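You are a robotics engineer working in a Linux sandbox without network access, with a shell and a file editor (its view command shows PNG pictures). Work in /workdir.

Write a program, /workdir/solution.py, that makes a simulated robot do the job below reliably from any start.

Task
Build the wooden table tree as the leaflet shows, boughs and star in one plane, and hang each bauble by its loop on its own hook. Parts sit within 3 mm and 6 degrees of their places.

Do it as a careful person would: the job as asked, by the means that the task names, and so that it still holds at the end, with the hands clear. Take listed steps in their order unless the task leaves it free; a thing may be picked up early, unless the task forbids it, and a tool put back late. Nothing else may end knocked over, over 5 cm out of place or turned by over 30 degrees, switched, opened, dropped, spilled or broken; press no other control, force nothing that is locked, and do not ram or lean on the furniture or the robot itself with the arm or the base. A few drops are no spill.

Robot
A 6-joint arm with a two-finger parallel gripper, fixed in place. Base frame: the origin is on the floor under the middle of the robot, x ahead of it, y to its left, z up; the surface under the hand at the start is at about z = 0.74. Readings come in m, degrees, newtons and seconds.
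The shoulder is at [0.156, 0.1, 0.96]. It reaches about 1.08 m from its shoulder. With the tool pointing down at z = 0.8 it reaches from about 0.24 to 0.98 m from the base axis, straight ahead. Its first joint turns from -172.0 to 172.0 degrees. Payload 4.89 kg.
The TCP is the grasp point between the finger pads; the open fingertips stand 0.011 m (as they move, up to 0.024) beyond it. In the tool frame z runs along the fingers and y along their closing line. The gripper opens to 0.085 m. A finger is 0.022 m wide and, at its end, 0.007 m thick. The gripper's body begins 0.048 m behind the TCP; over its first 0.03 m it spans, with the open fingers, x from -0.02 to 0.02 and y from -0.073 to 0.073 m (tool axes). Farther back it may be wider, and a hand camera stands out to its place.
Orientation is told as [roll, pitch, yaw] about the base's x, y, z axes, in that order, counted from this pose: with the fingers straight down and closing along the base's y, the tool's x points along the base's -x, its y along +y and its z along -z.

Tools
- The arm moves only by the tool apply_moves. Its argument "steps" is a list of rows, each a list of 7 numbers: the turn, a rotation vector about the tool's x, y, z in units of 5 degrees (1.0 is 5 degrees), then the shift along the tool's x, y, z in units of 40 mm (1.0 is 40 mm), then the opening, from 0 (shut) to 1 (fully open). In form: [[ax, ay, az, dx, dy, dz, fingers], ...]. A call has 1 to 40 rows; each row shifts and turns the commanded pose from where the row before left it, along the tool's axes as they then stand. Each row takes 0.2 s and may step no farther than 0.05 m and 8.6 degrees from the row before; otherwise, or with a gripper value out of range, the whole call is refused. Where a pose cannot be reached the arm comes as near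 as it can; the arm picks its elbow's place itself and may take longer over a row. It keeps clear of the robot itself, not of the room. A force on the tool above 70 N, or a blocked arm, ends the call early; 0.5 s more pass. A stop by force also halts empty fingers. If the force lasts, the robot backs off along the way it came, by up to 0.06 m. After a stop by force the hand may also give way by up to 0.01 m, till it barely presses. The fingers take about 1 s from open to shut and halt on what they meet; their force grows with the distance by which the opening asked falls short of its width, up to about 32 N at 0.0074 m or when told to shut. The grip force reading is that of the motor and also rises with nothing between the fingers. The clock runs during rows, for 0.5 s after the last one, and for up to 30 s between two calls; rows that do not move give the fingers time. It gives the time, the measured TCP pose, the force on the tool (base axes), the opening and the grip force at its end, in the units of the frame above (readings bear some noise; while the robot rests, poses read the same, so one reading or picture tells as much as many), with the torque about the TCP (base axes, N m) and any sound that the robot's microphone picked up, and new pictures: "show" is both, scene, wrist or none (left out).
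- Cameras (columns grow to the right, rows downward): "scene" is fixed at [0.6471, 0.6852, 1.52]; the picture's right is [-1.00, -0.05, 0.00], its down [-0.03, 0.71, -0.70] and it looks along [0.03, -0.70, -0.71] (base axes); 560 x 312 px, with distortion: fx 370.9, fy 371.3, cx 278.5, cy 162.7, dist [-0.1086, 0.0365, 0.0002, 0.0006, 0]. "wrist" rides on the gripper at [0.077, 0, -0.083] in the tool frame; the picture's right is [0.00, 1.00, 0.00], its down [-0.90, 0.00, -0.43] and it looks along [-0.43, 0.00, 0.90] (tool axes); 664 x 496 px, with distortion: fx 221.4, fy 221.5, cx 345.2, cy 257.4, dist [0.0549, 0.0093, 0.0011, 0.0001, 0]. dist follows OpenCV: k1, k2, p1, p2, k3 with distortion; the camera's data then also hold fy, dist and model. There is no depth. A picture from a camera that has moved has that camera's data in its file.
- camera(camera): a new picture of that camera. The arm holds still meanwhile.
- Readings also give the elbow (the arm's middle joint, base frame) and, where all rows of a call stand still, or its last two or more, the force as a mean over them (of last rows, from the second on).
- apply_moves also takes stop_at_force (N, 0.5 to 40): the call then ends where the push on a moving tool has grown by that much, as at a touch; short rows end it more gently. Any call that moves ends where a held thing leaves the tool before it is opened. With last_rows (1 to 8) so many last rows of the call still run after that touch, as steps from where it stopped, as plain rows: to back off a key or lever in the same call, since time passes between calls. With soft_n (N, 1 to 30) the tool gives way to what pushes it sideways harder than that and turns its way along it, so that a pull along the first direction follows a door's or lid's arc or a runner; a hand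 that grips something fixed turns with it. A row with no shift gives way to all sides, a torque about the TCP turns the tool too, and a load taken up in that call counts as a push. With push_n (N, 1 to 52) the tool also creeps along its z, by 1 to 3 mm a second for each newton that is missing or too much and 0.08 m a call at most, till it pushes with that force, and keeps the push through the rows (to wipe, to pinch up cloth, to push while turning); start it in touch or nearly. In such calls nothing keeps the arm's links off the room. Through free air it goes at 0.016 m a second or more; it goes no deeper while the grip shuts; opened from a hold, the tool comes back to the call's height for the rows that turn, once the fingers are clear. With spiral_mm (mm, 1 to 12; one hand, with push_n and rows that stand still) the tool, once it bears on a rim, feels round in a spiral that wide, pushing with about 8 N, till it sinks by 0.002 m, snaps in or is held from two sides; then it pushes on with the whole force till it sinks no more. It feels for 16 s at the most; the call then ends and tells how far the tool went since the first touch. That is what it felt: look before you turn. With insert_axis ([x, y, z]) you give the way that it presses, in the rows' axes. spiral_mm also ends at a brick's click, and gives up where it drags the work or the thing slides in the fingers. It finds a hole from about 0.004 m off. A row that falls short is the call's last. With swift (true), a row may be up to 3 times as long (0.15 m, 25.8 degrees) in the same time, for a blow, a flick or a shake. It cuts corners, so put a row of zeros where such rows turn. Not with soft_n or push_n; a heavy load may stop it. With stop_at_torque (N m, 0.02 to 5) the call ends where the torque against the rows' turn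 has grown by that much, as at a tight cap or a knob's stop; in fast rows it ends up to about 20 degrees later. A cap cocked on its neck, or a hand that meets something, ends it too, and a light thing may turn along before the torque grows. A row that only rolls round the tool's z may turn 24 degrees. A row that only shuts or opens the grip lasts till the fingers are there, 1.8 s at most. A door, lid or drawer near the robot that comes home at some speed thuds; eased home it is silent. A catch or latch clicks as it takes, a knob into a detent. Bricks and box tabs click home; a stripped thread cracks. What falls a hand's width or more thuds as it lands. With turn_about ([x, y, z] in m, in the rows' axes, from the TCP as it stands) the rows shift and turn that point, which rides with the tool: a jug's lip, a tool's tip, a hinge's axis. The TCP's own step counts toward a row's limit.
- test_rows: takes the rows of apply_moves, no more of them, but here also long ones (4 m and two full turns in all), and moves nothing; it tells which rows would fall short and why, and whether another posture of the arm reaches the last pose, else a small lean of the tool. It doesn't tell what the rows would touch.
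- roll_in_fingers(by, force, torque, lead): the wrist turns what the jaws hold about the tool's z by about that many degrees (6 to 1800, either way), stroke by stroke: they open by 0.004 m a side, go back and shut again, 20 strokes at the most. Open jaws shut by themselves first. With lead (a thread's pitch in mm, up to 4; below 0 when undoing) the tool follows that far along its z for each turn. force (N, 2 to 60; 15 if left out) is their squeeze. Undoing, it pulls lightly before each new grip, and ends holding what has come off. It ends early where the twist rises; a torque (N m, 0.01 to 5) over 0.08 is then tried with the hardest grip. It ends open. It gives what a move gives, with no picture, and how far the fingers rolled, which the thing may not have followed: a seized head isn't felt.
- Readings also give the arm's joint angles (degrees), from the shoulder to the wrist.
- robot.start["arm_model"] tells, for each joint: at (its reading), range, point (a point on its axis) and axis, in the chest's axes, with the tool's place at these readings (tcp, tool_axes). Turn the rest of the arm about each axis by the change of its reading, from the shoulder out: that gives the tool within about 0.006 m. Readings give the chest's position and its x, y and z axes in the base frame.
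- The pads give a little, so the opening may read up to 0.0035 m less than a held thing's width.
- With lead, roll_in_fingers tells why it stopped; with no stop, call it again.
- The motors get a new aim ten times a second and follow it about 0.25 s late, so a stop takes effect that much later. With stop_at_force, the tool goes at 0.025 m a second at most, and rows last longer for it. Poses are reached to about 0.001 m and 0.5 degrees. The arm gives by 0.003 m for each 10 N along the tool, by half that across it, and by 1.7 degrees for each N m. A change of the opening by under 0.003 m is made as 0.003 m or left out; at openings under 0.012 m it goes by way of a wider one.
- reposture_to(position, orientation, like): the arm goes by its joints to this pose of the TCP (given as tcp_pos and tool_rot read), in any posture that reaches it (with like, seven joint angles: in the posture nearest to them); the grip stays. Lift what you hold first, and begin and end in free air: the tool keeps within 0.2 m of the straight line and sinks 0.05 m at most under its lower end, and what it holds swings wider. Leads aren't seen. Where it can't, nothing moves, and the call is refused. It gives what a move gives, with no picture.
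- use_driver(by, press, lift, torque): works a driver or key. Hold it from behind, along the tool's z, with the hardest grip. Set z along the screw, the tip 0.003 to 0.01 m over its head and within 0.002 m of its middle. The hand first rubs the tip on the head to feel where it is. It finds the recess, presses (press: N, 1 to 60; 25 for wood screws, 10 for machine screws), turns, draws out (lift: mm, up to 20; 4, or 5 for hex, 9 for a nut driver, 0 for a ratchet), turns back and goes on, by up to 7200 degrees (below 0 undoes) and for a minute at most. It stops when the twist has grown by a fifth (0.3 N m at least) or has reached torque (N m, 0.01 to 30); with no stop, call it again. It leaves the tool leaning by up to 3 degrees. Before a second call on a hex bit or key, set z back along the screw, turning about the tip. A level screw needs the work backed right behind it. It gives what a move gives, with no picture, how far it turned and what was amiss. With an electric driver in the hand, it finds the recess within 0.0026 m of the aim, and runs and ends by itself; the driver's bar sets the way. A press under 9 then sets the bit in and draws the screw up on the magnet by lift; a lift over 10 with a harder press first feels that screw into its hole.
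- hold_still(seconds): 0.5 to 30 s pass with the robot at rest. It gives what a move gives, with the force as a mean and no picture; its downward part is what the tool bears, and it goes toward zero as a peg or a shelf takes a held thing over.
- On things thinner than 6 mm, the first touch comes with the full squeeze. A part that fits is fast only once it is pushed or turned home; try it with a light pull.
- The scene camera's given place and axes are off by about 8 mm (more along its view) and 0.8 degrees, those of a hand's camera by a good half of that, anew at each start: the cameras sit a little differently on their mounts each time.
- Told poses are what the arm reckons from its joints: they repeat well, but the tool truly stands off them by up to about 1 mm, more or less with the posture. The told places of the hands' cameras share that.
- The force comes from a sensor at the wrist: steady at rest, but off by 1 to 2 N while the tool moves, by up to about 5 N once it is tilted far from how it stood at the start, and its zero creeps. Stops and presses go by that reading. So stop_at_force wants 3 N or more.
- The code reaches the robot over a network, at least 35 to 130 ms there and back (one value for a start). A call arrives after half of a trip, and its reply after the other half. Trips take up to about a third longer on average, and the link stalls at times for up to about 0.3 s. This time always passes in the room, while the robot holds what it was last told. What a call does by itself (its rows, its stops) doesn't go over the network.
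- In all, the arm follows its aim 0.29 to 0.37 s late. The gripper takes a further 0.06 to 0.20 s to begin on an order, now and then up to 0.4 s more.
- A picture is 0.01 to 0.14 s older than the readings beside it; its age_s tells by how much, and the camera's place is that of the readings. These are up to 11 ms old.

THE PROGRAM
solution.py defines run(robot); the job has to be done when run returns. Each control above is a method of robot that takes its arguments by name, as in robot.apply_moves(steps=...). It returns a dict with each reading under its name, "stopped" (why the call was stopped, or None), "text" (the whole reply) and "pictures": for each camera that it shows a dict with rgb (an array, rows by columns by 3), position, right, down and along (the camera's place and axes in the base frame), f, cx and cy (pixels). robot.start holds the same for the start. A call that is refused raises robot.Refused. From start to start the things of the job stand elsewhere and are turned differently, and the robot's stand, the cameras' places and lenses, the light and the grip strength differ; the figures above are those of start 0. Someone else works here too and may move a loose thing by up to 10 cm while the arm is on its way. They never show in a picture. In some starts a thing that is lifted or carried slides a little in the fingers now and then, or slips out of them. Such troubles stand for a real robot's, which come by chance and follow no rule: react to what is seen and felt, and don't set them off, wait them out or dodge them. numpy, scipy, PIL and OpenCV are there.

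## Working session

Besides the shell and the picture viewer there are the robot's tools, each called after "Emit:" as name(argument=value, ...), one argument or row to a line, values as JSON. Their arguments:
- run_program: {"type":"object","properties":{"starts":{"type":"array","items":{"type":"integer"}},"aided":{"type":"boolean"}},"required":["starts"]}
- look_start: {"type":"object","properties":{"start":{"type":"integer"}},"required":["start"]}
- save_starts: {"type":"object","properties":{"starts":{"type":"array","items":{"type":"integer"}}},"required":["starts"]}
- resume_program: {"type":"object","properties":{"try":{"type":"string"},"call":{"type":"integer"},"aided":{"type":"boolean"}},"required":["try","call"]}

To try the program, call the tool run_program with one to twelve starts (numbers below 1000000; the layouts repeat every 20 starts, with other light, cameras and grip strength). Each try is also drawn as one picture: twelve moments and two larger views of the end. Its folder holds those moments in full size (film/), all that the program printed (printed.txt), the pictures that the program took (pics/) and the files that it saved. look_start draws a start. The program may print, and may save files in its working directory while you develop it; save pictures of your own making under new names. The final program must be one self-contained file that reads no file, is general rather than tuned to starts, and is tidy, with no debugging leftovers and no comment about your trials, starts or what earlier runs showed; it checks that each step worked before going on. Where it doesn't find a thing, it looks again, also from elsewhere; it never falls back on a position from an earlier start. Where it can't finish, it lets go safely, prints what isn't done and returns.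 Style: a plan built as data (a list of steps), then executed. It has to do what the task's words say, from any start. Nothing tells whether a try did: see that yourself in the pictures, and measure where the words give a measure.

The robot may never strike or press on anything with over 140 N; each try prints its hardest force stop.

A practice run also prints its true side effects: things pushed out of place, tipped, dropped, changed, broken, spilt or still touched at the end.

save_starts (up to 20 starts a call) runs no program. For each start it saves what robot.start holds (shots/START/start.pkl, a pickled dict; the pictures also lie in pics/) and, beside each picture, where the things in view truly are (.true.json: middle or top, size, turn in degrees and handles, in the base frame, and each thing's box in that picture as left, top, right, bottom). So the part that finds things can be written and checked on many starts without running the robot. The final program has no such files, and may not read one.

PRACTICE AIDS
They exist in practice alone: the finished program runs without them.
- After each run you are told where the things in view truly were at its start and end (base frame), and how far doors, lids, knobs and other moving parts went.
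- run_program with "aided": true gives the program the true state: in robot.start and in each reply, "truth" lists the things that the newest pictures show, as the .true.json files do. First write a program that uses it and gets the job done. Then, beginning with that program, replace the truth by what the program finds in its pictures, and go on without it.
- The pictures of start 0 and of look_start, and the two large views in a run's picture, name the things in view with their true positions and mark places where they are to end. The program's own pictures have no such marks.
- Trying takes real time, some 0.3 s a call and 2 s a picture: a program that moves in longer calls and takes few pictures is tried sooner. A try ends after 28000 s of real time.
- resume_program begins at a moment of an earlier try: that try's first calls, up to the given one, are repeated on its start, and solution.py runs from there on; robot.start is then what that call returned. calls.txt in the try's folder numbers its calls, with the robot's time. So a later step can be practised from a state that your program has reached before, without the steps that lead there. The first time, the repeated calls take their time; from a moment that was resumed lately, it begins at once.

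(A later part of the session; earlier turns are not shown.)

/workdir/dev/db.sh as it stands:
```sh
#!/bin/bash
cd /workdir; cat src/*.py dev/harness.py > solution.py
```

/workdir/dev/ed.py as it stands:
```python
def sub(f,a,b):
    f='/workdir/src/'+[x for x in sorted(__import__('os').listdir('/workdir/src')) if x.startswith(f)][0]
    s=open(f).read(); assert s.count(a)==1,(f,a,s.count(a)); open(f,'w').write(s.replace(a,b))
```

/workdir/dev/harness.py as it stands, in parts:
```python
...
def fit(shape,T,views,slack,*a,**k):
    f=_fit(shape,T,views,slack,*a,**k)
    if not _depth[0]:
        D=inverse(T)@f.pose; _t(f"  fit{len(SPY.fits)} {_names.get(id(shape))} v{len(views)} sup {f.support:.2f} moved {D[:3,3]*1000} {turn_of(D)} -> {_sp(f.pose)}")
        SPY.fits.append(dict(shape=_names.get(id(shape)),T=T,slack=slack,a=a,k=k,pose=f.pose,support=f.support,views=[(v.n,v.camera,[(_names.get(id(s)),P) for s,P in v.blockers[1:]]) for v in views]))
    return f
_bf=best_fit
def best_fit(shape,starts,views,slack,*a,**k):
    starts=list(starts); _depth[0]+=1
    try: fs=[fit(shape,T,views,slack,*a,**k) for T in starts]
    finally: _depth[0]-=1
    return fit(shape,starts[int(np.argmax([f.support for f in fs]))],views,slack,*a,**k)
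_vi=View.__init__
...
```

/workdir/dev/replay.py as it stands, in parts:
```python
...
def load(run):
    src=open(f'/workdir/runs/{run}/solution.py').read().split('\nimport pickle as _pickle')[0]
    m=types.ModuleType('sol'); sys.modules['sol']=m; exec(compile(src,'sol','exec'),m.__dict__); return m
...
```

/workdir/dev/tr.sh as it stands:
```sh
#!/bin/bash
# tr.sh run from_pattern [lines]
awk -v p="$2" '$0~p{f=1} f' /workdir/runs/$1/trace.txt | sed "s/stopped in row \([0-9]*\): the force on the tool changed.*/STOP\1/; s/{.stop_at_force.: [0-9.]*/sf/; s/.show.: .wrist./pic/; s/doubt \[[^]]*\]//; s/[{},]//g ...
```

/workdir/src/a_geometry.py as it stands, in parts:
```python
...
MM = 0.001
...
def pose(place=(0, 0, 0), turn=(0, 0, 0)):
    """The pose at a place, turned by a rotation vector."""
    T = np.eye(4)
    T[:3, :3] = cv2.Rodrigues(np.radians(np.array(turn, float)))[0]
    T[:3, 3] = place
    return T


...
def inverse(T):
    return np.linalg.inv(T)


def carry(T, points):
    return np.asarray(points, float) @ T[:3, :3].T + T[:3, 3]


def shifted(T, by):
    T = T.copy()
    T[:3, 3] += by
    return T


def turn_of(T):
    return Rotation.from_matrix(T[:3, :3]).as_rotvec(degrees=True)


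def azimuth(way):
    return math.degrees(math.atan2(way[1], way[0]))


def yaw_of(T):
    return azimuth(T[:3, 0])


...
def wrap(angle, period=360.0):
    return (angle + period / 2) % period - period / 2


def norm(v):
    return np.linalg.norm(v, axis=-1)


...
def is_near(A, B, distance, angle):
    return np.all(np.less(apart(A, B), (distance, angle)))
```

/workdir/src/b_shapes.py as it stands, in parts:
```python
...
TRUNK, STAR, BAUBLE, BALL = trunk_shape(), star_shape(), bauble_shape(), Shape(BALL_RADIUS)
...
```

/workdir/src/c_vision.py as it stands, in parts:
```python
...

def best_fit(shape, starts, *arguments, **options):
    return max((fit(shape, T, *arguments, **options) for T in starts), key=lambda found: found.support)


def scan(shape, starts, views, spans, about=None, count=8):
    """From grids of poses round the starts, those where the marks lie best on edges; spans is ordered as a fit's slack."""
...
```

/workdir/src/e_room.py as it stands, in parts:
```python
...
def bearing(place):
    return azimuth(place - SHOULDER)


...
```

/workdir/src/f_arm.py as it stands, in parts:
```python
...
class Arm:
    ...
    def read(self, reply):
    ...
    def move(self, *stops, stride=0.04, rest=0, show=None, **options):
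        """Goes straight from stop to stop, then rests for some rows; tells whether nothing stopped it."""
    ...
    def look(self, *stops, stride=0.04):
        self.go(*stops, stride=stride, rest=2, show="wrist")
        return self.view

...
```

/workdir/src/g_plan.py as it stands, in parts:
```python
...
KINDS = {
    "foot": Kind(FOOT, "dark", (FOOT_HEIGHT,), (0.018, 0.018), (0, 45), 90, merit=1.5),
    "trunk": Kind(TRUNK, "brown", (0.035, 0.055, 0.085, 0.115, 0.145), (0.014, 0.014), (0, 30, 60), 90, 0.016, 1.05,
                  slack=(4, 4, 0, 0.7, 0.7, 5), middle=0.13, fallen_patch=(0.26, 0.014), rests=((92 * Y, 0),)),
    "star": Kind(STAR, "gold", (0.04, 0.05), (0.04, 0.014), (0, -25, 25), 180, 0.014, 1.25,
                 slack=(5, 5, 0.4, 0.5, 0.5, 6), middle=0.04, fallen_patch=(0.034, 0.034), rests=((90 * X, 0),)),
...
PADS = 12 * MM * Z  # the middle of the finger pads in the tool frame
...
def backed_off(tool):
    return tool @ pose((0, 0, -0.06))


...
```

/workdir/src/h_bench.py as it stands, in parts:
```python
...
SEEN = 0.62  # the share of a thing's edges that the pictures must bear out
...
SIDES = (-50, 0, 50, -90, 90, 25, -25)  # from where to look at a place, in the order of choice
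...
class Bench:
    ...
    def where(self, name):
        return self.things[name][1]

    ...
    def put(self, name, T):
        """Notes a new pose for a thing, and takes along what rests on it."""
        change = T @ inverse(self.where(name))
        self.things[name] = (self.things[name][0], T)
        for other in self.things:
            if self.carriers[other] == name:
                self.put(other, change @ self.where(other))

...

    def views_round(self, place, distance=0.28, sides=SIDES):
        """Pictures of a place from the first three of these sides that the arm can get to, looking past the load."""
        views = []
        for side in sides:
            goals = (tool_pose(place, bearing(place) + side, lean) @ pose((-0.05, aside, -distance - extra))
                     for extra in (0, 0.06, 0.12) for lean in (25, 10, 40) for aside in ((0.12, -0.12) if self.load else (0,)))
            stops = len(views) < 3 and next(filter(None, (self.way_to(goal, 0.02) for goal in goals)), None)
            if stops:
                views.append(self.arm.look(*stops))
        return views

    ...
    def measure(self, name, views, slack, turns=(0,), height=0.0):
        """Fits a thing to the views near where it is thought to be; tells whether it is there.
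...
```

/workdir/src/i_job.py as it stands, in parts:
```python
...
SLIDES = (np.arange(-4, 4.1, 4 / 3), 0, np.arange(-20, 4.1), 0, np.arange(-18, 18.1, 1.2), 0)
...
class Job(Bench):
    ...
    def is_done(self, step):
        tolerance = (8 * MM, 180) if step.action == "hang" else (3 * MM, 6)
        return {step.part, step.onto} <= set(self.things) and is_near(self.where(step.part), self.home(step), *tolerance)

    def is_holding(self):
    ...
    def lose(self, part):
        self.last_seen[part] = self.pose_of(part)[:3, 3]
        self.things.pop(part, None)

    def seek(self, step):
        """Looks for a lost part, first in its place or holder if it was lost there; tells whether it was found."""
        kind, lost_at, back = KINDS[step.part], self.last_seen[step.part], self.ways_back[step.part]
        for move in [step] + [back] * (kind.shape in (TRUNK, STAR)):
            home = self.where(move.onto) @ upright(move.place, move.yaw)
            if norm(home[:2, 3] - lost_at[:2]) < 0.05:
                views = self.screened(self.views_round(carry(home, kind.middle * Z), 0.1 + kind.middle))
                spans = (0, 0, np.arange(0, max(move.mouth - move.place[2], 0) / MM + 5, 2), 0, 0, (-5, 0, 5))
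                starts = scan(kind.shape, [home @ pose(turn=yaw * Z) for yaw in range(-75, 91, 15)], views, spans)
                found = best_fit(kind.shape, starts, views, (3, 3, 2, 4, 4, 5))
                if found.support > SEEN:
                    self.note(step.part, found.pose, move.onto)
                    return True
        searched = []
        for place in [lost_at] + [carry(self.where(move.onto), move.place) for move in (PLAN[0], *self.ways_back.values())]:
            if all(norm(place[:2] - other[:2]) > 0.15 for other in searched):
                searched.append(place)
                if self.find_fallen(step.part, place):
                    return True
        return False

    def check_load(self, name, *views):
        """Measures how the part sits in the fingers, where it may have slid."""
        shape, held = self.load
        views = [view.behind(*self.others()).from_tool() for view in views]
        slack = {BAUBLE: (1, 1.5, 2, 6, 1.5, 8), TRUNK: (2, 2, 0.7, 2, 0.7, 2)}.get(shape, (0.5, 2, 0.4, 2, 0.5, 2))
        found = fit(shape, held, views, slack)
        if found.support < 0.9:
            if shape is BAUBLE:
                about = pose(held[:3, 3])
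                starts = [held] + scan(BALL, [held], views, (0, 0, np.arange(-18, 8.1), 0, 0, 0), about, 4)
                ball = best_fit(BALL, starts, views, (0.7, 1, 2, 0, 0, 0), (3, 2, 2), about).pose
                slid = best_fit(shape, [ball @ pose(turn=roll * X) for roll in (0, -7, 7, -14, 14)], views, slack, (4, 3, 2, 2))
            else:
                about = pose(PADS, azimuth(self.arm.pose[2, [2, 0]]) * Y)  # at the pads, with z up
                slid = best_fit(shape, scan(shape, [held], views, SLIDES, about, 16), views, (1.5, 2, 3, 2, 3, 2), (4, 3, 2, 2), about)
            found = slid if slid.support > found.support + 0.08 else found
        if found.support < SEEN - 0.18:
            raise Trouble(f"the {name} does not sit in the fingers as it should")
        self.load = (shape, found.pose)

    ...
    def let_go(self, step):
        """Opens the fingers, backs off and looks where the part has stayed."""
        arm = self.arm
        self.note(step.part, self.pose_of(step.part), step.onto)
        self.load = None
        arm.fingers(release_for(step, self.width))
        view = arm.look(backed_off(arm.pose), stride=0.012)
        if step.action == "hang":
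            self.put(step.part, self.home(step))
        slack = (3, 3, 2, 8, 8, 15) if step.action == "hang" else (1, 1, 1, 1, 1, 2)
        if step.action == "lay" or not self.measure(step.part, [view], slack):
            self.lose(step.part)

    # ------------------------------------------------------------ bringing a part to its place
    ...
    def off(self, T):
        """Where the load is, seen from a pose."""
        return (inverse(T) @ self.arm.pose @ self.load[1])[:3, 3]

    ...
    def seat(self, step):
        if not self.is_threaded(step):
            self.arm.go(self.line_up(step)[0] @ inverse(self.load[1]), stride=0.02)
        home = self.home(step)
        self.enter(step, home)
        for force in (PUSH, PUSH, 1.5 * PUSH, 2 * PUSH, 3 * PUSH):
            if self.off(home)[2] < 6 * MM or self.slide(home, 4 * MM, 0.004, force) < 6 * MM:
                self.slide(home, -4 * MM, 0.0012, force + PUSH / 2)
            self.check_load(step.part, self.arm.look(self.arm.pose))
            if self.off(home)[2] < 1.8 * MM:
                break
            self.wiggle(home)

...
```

```bash
cd /workdir && python - <<'E'
exec(open('dev/ed.py').read())
sub('c_','''def best_fit(shape, starts, *arguments, **options):
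    return max((fit(shape, T, *arguments, **options) for T in starts), key=lambda found: found.support)
''','''def best_fit(shape, starts, *arguments, merit=lambda found: found.support, **options):
    return max((fit(shape, T, *arguments, **options) for T in starts), key=merit)
''')
s=open('src/i_job.py').read()
a=s.index('        found = fit(shape, held, views, slack)\n'); b=s.index('        if found.support < SEEN - 0.18:')
s=s[:a]+'''        about = pose(held[:3, 3]) if shape is BAUBLE else pose(PADS, azimuth(self.arm.pose[2, [2, 0]]) * Y)  # with z up

        def merit(found):
            """Things mostly slide along z; a bough readily swings, too."""
            slide = inverse(about) @ found.pose @ inverse(held) @ about
            swing = {STAR: 22, TRUNK: 22, BAUBLE: 50}.get(shape, 100)
            return found.support - (slide[0, 3] / 0.01) ** 2 - (norm(turn_of(slide)) / swing) ** 2

        found = fit(shape, held, views, slack)
        if found.support < 0.9:
            if shape is BAUBLE:
                starts = [held] + scan(BALL, [held], views, (0, 0, np.arange(-18, 8.1), 0, 0, 0), about, 4)
                ball = best_fit(BALL, starts, views, (0.7, 1, 2, 0, 0, 0), (3, 2, 2), about).pose
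                starts = [ball @ pose(turn=roll * X) for roll in (0, -7, 7, -14, 14)]
                slid = best_fit(shape, starts, views, slack, (4, 3, 2, 2), merit=merit)
            else:
                starts = scan(shape, [held], views, SLIDES, about, 16)
                slid = best_fit(shape, starts, views, (1.5, 2, 3, 2, 3, 2), (4, 3, 2, 2), about, merit=merit)
            found = slid if merit(slid) > merit(found) + 0.05 else found
'''+s[b:]
open('src/i_job.py','w').write(s)
sub('i_','if self.off(home)[2] < 1.8 * MM:','if self.off(home)[2] < 3 * MM:')
sub('i_','''        view = arm.look(backed_off(arm.pose), stride=0.012)
        if step.action == "hang":
            self.put(step.part, self.home(step))
        slack = (3, 3, 2, 8, 8, 15) if step.action == "hang" else (1, 1, 1, 1, 1, 2)
        if step.action == "lay" or not self.measure(step.part, [view], slack):
            self.lose(step.part)
''','''        views, slack = [arm.look(backed_off(arm.pose), stride=0.012)], (3, 3, 2, 8, 8, 15)
        if step.action == "hang":
            self.put(step.part, self.home(step))
        elif step.action == "seat":
            T = self.where(step.part)
            sides = [wrap(yaw_of(T) - bearing(T[:3, 3]) + turn, 180) for turn in (90, 45, 135)]
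            views, slack = self.views_round(carry(T, KINDS[step.part].middle * Z), 0.14, (*sides, *SIDES), 2), (3, 3, 2, 1, 1, 3)
            self.measure(step.onto, views, (3, 3, 0, 0.5, 0.5, 0))
        if step.action == "lay" or not self.measure(step.part, views, slack):
            self.lose(step.part)
        elif step.action == "seat" and self.is_done(step):
            self.put(step.part, shifted(self.where(step.part), (self.home(step) - self.where(step.part))[2, 3] * Z))
''')
sub('i_','''        tolerance = (8 * MM, 180) if step.action == "hang" else (3 * MM, 6)
        return {step.part, step.onto} <= set(self.things) and is_near(self.where(step.part), self.home(step), *tolerance)
''','''        """A seated part can only be centred or else well off, so it is the height that tells."""
        if not {step.part, step.onto} <= set(self.things):
            return False
        T, home = self.where(step.part), self.home(step)
        if step.action == "hang":
            return is_near(T, home, 8 * MM, 180)
        return is_near(T, home, 7 * MM, 6) and abs(T[2, 3] - home[2, 3]) < 3.5 * MM
''')
sub('i_','''                spans = (0, 0, np.arange(0, max(move.mouth - move.place[2], 0) / MM + 5, 2), 0, 0, (-5, 0, 5))
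                starts = scan(kind.shape, [home @ pose(turn=yaw * Z) for yaw in range(-75, 91, 15)], views, spans)
''','''                turned, asides = [home @ pose(turn=yaw * Z) for yaw in range(-75, 91, 15)], np.arange(-18, 19, 3)
                heights = np.arange(0, max(move.top - move.place[2], 0) / MM + 5, 2)
                starts = [T for spans in ((0, 0, heights), (asides, asides, 0))
                          for T in scan(kind.shape, turned, views, (*spans, 0, 0, (-5, 0, 5)))]
''')
sub('h_','def views_round(self, place, distance=0.28, sides=SIDES):','def views_round(self, place, distance=0.28, sides=SIDES, count=3):')
sub('h_','from the first three of these sides','from the first of these sides')
sub('h_','len(views) < 3 and','len(views) < count and')
s=open('dev/harness.py').read()
s=s.replace('''def best_fit(shape,starts,views,slack,*a,**k):''','''def best_fit(shape,starts,views,slack,*a,merit=lambda f:f.support,**k):''').replace('np.argmax([f.support for f in fs])','np.argmax([merit(f) for f in fs])')
open('dev/harness.py','w').write(s)
E
ls runs/023_start43/film | tail -3; python - <<'E'
import pickle
L=pickle.load(open('/workdir/runs/023_start43/log.pkl','rb'))
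print([(t['centre']) for t in L[-1]['truth'] if 'blue' in t['name']],[(t['centre']) for t in L[-2]['truth'] if 'blue' in t['name']])
E
grep -n "SLID\|!!\|== lay\|== seek" runs/023_start43/trace.txt runs/023_start54/trace.txt | cut -c1-150; bash dev/tr.sh 023_start54 "seek long" 42 | grep -v "^ #"
```

```text
09_441s.png
10_519s.png
11_624s.png
[[0.788, -0.061, 0.938], [0.671, -0.093, 0.938]] [[0.788, -0.061, 0.938], [0.671, -0.093, 0.938]]
runs/023_start43/trace.txt:452:== seek red bauble 2 after #183
runs/023_start54/trace.txt:75:!! take: stopped in row 6: the held thing left the tool; the commanded pose is now the measured one
runs/023_start54/trace.txt:78:== seek long bough after #38
runs/023_start54/trace.txt:95:!! take: the long bough is not where it was
runs/023_start54/trace.txt:96:== seek long bough after #46
runs/023_start54/trace.txt:457:  load SLID [-1.58  0.54  4.03] [-8.49 -0.15 -0.38]
== seek long bough after #38
== find_fallen long bough after #38
 sightings ['[830.52 131.54 740. ] yaw 150.00 up [0. 0.]' '[719.52 89.54 766. ] yaw 114.00 up [0. 0.]' '[707.52 -90.46 766. ] yaw 138.00 up [0. 0.]' '[647.52 -36.46 766. 
 sightings ['[830.52 131.54 740. ] yaw 150.00 up [0. 0.]' '[731.52 68.54 766. ] yaw 114.00 up [0. 0.]' '[707.52 122.54 766. ] yaw 114.00 up [0. 0.]'] 2.2s
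 fit15 long bough v3 sup 0.85 moved [ 0.12 2.06 -0.49] [-0.04 -0.18 1.49] -> [833.25 130.03 739.51] yaw -28.51 up [-0.14 0.12]
 way seat long bough cost 0.78 lean 30 grip [-44.28 0. 29.28] att [ 0. 0. 180.] 0.7s
== take long bough after #44
 way seat long bough cost 0.78 lean 30 grip [-44.28 0. 29.28] att [ 0. 0. 180.] 0.8s
 fit16 long bough v2 sup 0.15 moved [ 0.46 -0.71 0.04] [ 0.42 1.15 -0.16] -> [833.31 129.19 739.56] yaw -28.66 up [ 0.67 -0.79]
!! take: the long bough is not where it was
== seek long bough after #46
== find_fallen long bough after #46
 sightings ['[837.25 80.03 740. ] yaw 150.00 up [0. 0.]' '[723.25 80.03 766. ] yaw 114.00 up [0. 0.]' '[780.25 110.03 740. ] yaw 156.00 up [0. 0.]' '[699.25 -84.97 766. ]
 sightings ['[837.25 80.03 740. ] yaw 150.00 up [0. 0.]' '[741.25 41.03 766. ] yaw 114.00 up [0. 0.]' '[717.25 95.03 766. ] yaw 114.00 up [0. 0.]'] 1.9s
 fit17 long bough v3 sup 0.83 moved [-0.39 0.35 -0.9 ] [-0.25 -0.31 0.66] -> [842.28 77.53 739.1 ] yaw -29.34 up [-0.15 0.37]
 way seat long bough cost 0.78 lean 30 grip [-44.28 -0. 29.28] att [ 0. 0. 180.] 0.4s
== take long bough after #52
 way seat long bough cost 0.78 lean 30 grip [-44.28 -0. 29.28] att [ 0. 0. 180.] 0.3s
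 fit18 long bough v2 sup 0.86 moved [0.16 0.17 0.3 ] [0.14 0.39 0.07] -> [842.51 77.6 739.4 ] yaw -29.27 up [0.12 0.05]
 fit19 long bough v1 sup 0.89 moved [ 0.11 -0.07 0.13] [ 0.08 -0.2 0.02] -> [842.57 77.49 739.53] yaw -29.25 up [-0.09 0.08]
 fit20 long bough v3 sup 0.86 moved [ 0.07 -0.01 -0.01] [ 0.07 -0.09 0.04] -> [842.56 77.56 739.39] yaw -29.23 up [0.01 0.03]
== seat long bough after #57
 way seat long bough cost 0.05 lean 30 grip [-44.8 -0. 28.42] att [ 0. 0. 180.] 0.0s
```

```bash
cd /workdir; wc -l src/*.py; cat src/a_geometry.py src/b_shapes.py
```

```text
  103 src/a_geometry.py
  198 src/b_shapes.py
  227 src/c_vision.py
   46 src/d_calibration.py
  149 src/d_finding.py
  149 src/e_room.py
   64 src/f_arm.py
  224 src/g_plan.py
  202 src/h_bench.py
  374 src/i_job.py
 1736 total
"""Builds the wooden table tree and hangs its baubles.

Every part is measured with the hand camera just before it is taken, again in the fingers, and once
more after it has been let go. Lengths are in metres and angles in degrees; a pose is a 4 x 4 matrix.
"""
import collections
import contextlib
import copy
import dataclasses
import functools
import heapq
import itertools
import math

import cv2
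import numpy as np
from scipy.ndimage import maximum_filter
from scipy.optimize import least_squares
from scipy.spatial import ConvexHull, cKDTree
from scipy.spatial.transform import Rotation

MM = 0.001
TABLE = 0.74
X, Y, Z = np.eye(3)


class Trouble(Exception):
    """A step did not work out."""


# ---------------------------------------------------------------- poses

def pose(place=(0, 0, 0), turn=(0, 0, 0)):
    """The pose at a place, turned by a rotation vector."""
    T = np.eye(4)
    T[:3, :3] = cv2.Rodrigues(np.radians(np.array(turn, float)))[0]
    T[:3, 3] = place
    return T


def upright(place, yaw):
    return pose(place, (0, 0, yaw))


def tool_pose(place, yaw, lean=0.0):
    """The hand pointing down and leaning ahead along yaw; its camera is behind, looking that way."""
    return upright(place, yaw) @ pose(turn=(0, 180 - lean, 0))


def inverse(T):
    return np.linalg.inv(T)


def carry(T, points):
    return np.asarray(points, float) @ T[:3, :3].T + T[:3, 3]


def shifted(T, by):
    T = T.copy()
    T[:3, 3] += by
    return T


def turn_of(T):
    return Rotation.from_matrix(T[:3, :3]).as_rotvec(degrees=True)


def azimuth(way):
    return math.degrees(math.atan2(way[1], way[0]))


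def yaw_of(T):
    return azimuth(T[:3, 0])


def tilt_of(T):
    return math.degrees(math.acos(np.clip(T[2, 2], -1, 1)))


def heading(yaw):
    return np.array([math.cos(math.radians(yaw)), math.sin(math.radians(yaw)), 0.0])


def wrap(angle, period=360.0):
    return (angle + period / 2) % period - period / 2


def norm(v):
    return np.linalg.norm(v, axis=-1)


def unit(v):
    return v / np.maximum(norm(v), 1e-12)[..., None]


def apart(A, B):
    """Distance and angle between two poses."""
    return norm(A[:3, 3] - B[:3, 3]), norm(turn_of(inverse(A) @ B))


def is_near(A, B, distance, angle):
    return np.all(np.less(apart(A, B), (distance, angle)))


# ---------------------------------------------------------------- the parts' shapes
# A part's origin is the middle of its underside (a bauble's: of its ball), z is up, x is lengthwise.

class Shape:
    """Marks along the edges and wires one can see, convex solids that hide them, and boxes to keep clear of.

    It is put together in mm.
    """

    def __init__(self, ball=0.0):
        self.ball, self.solids, self.bulk = ball, [], []
        self.points, self.tangents = np.zeros((0, 3)), np.zeros((0, 3))
        self.radii, self.lines = np.zeros(0), np.zeros(0, int)

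    def solid(self, corners):
        self.solids.append(np.unique(ConvexHull(np.array(corners) * MM).equations.round(7), axis=0))
        return self

    def block(self, xs, ys, zs, turn=(0, 0, 0)):
        spans = np.array([xs, ys, zs]) * MM
        self.bulk.append((pose(turn=turn) @ pose(spans.mean(1)), np.ptp(spans, axis=1) / 2))
        return self

    def marks(self, points, tangents, radius=0.0):
        self.lines = np.r_[self.lines, np.full(len(points), len(self.points))]
        self.points = np.r_[self.points, points * MM]
        self.tangents = np.r_[self.tangents, unit(tangents)]
        self.radii = np.r_[self.radii, np.full(len(points), radius * MM)]
        return self

    def line(self, *corners, radius=0.0, spacing=2.0):
        for a, b in zip(np.array(corners[:-1], float), np.array(corners[1:], float)):
            count = max(2, round(norm(b - a) / spacing))
            shares = (np.arange(count)[:, None] + 1) / (count + 1)
            self.marks(a + shares * (b - a), np.tile(b - a, (count, 1)), radius)
        return self

    def square(self, width, z, depth=None, spacing=2.0):
        x, y = width / 2, (depth or width) / 2
        return self.line((x, y, z), (-x, y, z), (-x, -y, z), (x, -y, z), (x, y, z), spacing=spacing)

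    def box(self, width, depth, low, high, spacing=2.0):
        feet = list(itertools.product((-width / 2, width / 2), (-depth / 2, depth / 2)))
        for x, y in feet:
            self.line((x, y, low), (x, y, high), spacing=spacing)
        self.square(width, high, depth, spacing).block((-width / 2, width / 2), (-depth / 2, depth / 2), (low, high))
        return self.solid([(x, y, z) for x, y in feet for z in (low, high)])

    def slab(self, outline, pieces, thickness, creases):
        """An outline in x and z, cut from a plank; pieces list the corners of its convex parts."""
        sides = (-thickness / 2, thickness / 2)
        for y in sides:
            self.line(*[(x, y, z) for x, z in outline + outline[:1]])
        for i in creases:
            self.line(*[(outline[i][0], y, outline[i][1]) for y in sides])
        for piece in pieces:
            self.solid([(outline[i][0], y, outline[i][1]) for i in piece for y in sides])
        return self

    def seen_from(self, eye):
        """The shape with marks round the outline of its ball, if it has one."""
        if not self.ball:
            return self
        towards, share = unit(eye), min(self.ball / norm(eye), 0.9)
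        ring = circle(1, 40) @ np.linalg.svd(towards[None])[2][1:]
        outline = self.ball / MM * (share * towards + math.sqrt(1 - share ** 2) * ring)
        return copy.copy(self).marks(outline, np.cross(towards, ring))

    def says(self, index):
        """How much each of these marks has to say; those on one long line mostly repeat each other."""
        return np.bincount(self.lines[index])[self.lines[index]] ** -0.5

    def hides(self, points, eye):
        """Which of these points are out of sight from the eye, all in the shape's own frame."""
        hidden = np.zeros(len(points), bool)
        for planes in self.solids:
            out = points @ planes[:, :3].T + planes[:, 3] + 0.05 * MM
            rate = (eye - points) @ planes[:, :3].T
            cut = -out / np.where(np.abs(rate) < 1e-12, 1e-12, rate)
            enter = np.where(rate < 0, cut, 0).max(1)
            leave = np.where(rate >= 0, cut, 1).min(1)
            hidden |= np.maximum(enter, 0) < np.minimum(leave, 1)
        return hidden


def joined(parts):
    """One shape with the marks and solids of these (shape, pose) pairs."""
    whole = Shape()
    for shape, T in parts:
        whole.lines = np.r_[whole.lines, shape.lines + len(whole.points)]
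        whole.points = np.r_[whole.points, carry(T, shape.points)]
        whole.tangents = np.r_[whole.tangents, shape.tangents @ T[:3, :3].T]
        whole.radii = np.r_[whole.radii, shape.radii]
        whole.solids += [planes @ inverse(T) for planes in shape.solids]
    return whole


def resting(shape, T, level):
    """The pose moved up or down till the shape rests at a level."""
    lowest = min(carry(T, shape.points)[:, 2].min(), T[2, 3] - shape.ball if shape.ball else math.inf)
    return shifted(T, (level - lowest) * Z)


BEVEL = 0.3  # mm by which broken edges make a wooden part look narrower
FOOT_RADIUS, FOOT_HEIGHT, FOOT_FLOOR = 85 * MM, 36 * MM, 6 * MM
TRUNK_STEPS = ((20, 0, 82), (16, 82, 146), (12, 146, 210), (8, 210, 266))  # width, from, to in mm
TRUNK_HEIGHT, HOLDER_HEIGHT, HOLDER_FLOOR = 266 * MM, 30 * MM, 5 * MM
BOUGH_HEIGHT, BOUGH_WIDTH = 34 * MM, 24 * MM
STAR_SPAN, STAR_ARMS = 56.6 * MM, 52.4 * MM  # across the tips of its arms, and how high they are
HOOK = ((0, 7.0), (12.5, 4.0), (23.5, 10.0))  # root, dip and tip in mm: out from the bough's end, and up
BOARD_HEIGHT, BALL_RADIUS, BALL_SUNK = 26 * MM, 14 * MM, 4 * MM
LOOP_HEIGHT, LOOP_RADIUS = 24.8 * MM, 7.5 * MM
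PACKING = [(colour, x * MM, y * MM) for colour, y in (("red", -85), ("silver", -29), ("blue", 27)) for x in (-30, 30)]
PACKING += [("gold", 0.0, 92 * MM)]  # what stands where on the board


def circle(radius, count, first=0.0, last=360.0):
    angles = np.radians(np.linspace(first, last, count, endpoint=False))
    return radius * np.c_[np.cos(angles), np.sin(angles)]


def foot_shape(with_rim):
    shape = Shape().square(20.5, 36.3, spacing=1.5).solid([(x, y, z) for x, y in circle(82, 24) for z in (0, 35.4)])
    for turn in (0, 45, 90, 135):
        shape.block((-85, 85), (-35, 35), (0, 36), (0, 0, turn))
    if with_rim:
        rim = circle(83.4, 90)
        shape.marks(np.c_[rim, np.full(90, 35.5)], np.c_[-rim[:, 1], rim[:, 0], np.zeros(90)])
    return shape


def trunk_shape():
    shape = Shape()
    for width, low, high in TRUNK_STEPS:
        shape.box(width - BEVEL, width - BEVEL, low, high, spacing=2.5)
    return shape.square(20 - BEVEL, 0)


def bough_shape(half, hole):
    right = [(half, 0), (half, 11), (0.6 * half, 15.3), (16, 34)]
    outline = right + [(-x, z) for x, z in right[::-1]]
    shape = Shape().slab(outline, [(0, 1, 2, 5, 6, 7), (2, 3, 4, 5)], 24 - BEVEL, (0, 1, 3, 4, 6, 7))
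    for side in (-1, 1):
        shape.line(*[(side * (half + out), 0, up) for out, up in HOOK], radius=1.2)
    for reach, top in ((half, 15), (0.6 * half, 24), (0.3 * half + 8, 34)):
        shape.block((-reach, reach), (-12, 12), (0, top))
    return shape.block((-half - 25, half + 25), (-1.5, 1.5), (3, 11)).square(hole, 34, spacing=1.5)


def star_shape():
    left = [(-7.5, 53.6), (-28.3, 52.4), (-12.4, 39.3), (-17.4, 19.5), (-8, 25.3), (-8, 0)]
    outline = [(0, 72.7)] + left + [(-x, z) for x, z in left[::-1]]
    pieces = [(12, 0, 1), (1, 2, 3), (10, 11, 12), (3, 4, 5), (8, 9, 10), (5, 6, 7, 8), (1, 3, 5, 8, 10, 12)]
    shape = Shape().slab(outline, pieces, 14, (0, 2, 4, 6, 7, 9, 11))
    return shape.block((-8, 8), (-7, 7), (0, 73)).block((-29, 29), (-7, 7), (19, 54))


def bauble_shape():
    """The loop stands in the plane of y and z."""
    loop = circle(LOOP_RADIUS / MM, 30, -55, 245)
    ball = [(x * math.cos(t), y * math.cos(t), 13.8 * math.sin(t))
            for x, y in circle(13.8, 10) for t in np.radians([-80, -50, -17, 17, 50, 80])]
    flat = np.zeros(len(loop))
    shape = Shape(BALL_RADIUS).solid(ball).block((-13, 13), (-13, 13), (-13, 13)).block((-2, 2), (-8, 8), (13, 33))
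    return shape.marks(np.c_[flat, loop] + (0, 0, LOOP_HEIGHT / MM), np.c_[flat, -loop[:, 1], loop[:, 0]], radius=0.7)


def finger_reach(gap):
    """How far the fingertips stand beyond the TCP at an opening."""
    return (math.sqrt(57.0 ** 2 - (gap / MM / 2 - 5) ** 2) - 32) * MM


@functools.cache
def hand_shape(gap):
    """The gripper with its camera in the tool frame, a little stouter than it is."""
    shape, pad, tip = Shape(), gap / MM / 2, finger_reach(gap) / MM
    for side in (-1, 1):
        shape.solid([(x, side * y, z) for x in (-12, 12) for y, z in
                     ((pad - 0.5, tip + 1), (pad + 9, tip + 1), (pad + 14, tip - 38), (pad - 0.5, tip - 38))])
        shape.solid([(x, side * y, z) for x in (-20, 20) for y, z in
                     ((pad - 0.5, tip - 38), (pad + 34, tip - 44), (75, -80), (5, -80))])
        for half, thick, span in ((11, 9, (tip - 19, tip)), (11, 15, (tip - 40, tip - 19)), (20, 34, (-80, tip - 40))):
            shape.block((-half, half), (side * pad, side * (pad + thick)), span)
    shape.solid(list(itertools.product((-21, 21), (-40, 40), (-80, -56))))
    shape.solid(list(itertools.product((-38, 38), (-45, 45), (-150, -72))))
    shape.block((-21, 21), (-60, 60), (-95, -48)).block((-42, 42), (-45, 45), (-310, -73))
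    return shape.block((-62, 0), (-21, 21), (-129, -73)).block((0, 103), (-22, 22), (-120, -73))


FOOT, FOOT_HOLE = foot_shape(True), foot_shape(False)
TRUNK, STAR, BAUBLE, BALL = trunk_shape(), star_shape(), bauble_shape(), Shape(BALL_RADIUS)
HOLDER = Shape().box(80, 80, 0, 30, spacing=4)
BOARD = Shape().box(116, 250, 0, 26, spacing=6)
TABLETOP = Shape().block((-2000, 2000), (-2000, 2000), (-100, 0))
LEAFLET_LEAN = 30  # it leans back along its y from its front edge, with the wall behind it
LEAFLET = (Shape().block((-225, 225), (-8, 40), (0, 316), (-LEAFLET_LEAN, 0, 0))
           .block((-225, 225), (0, 200), (0, 20)).block((-1000, 1000), (215, 400), (0, 1500)))
```

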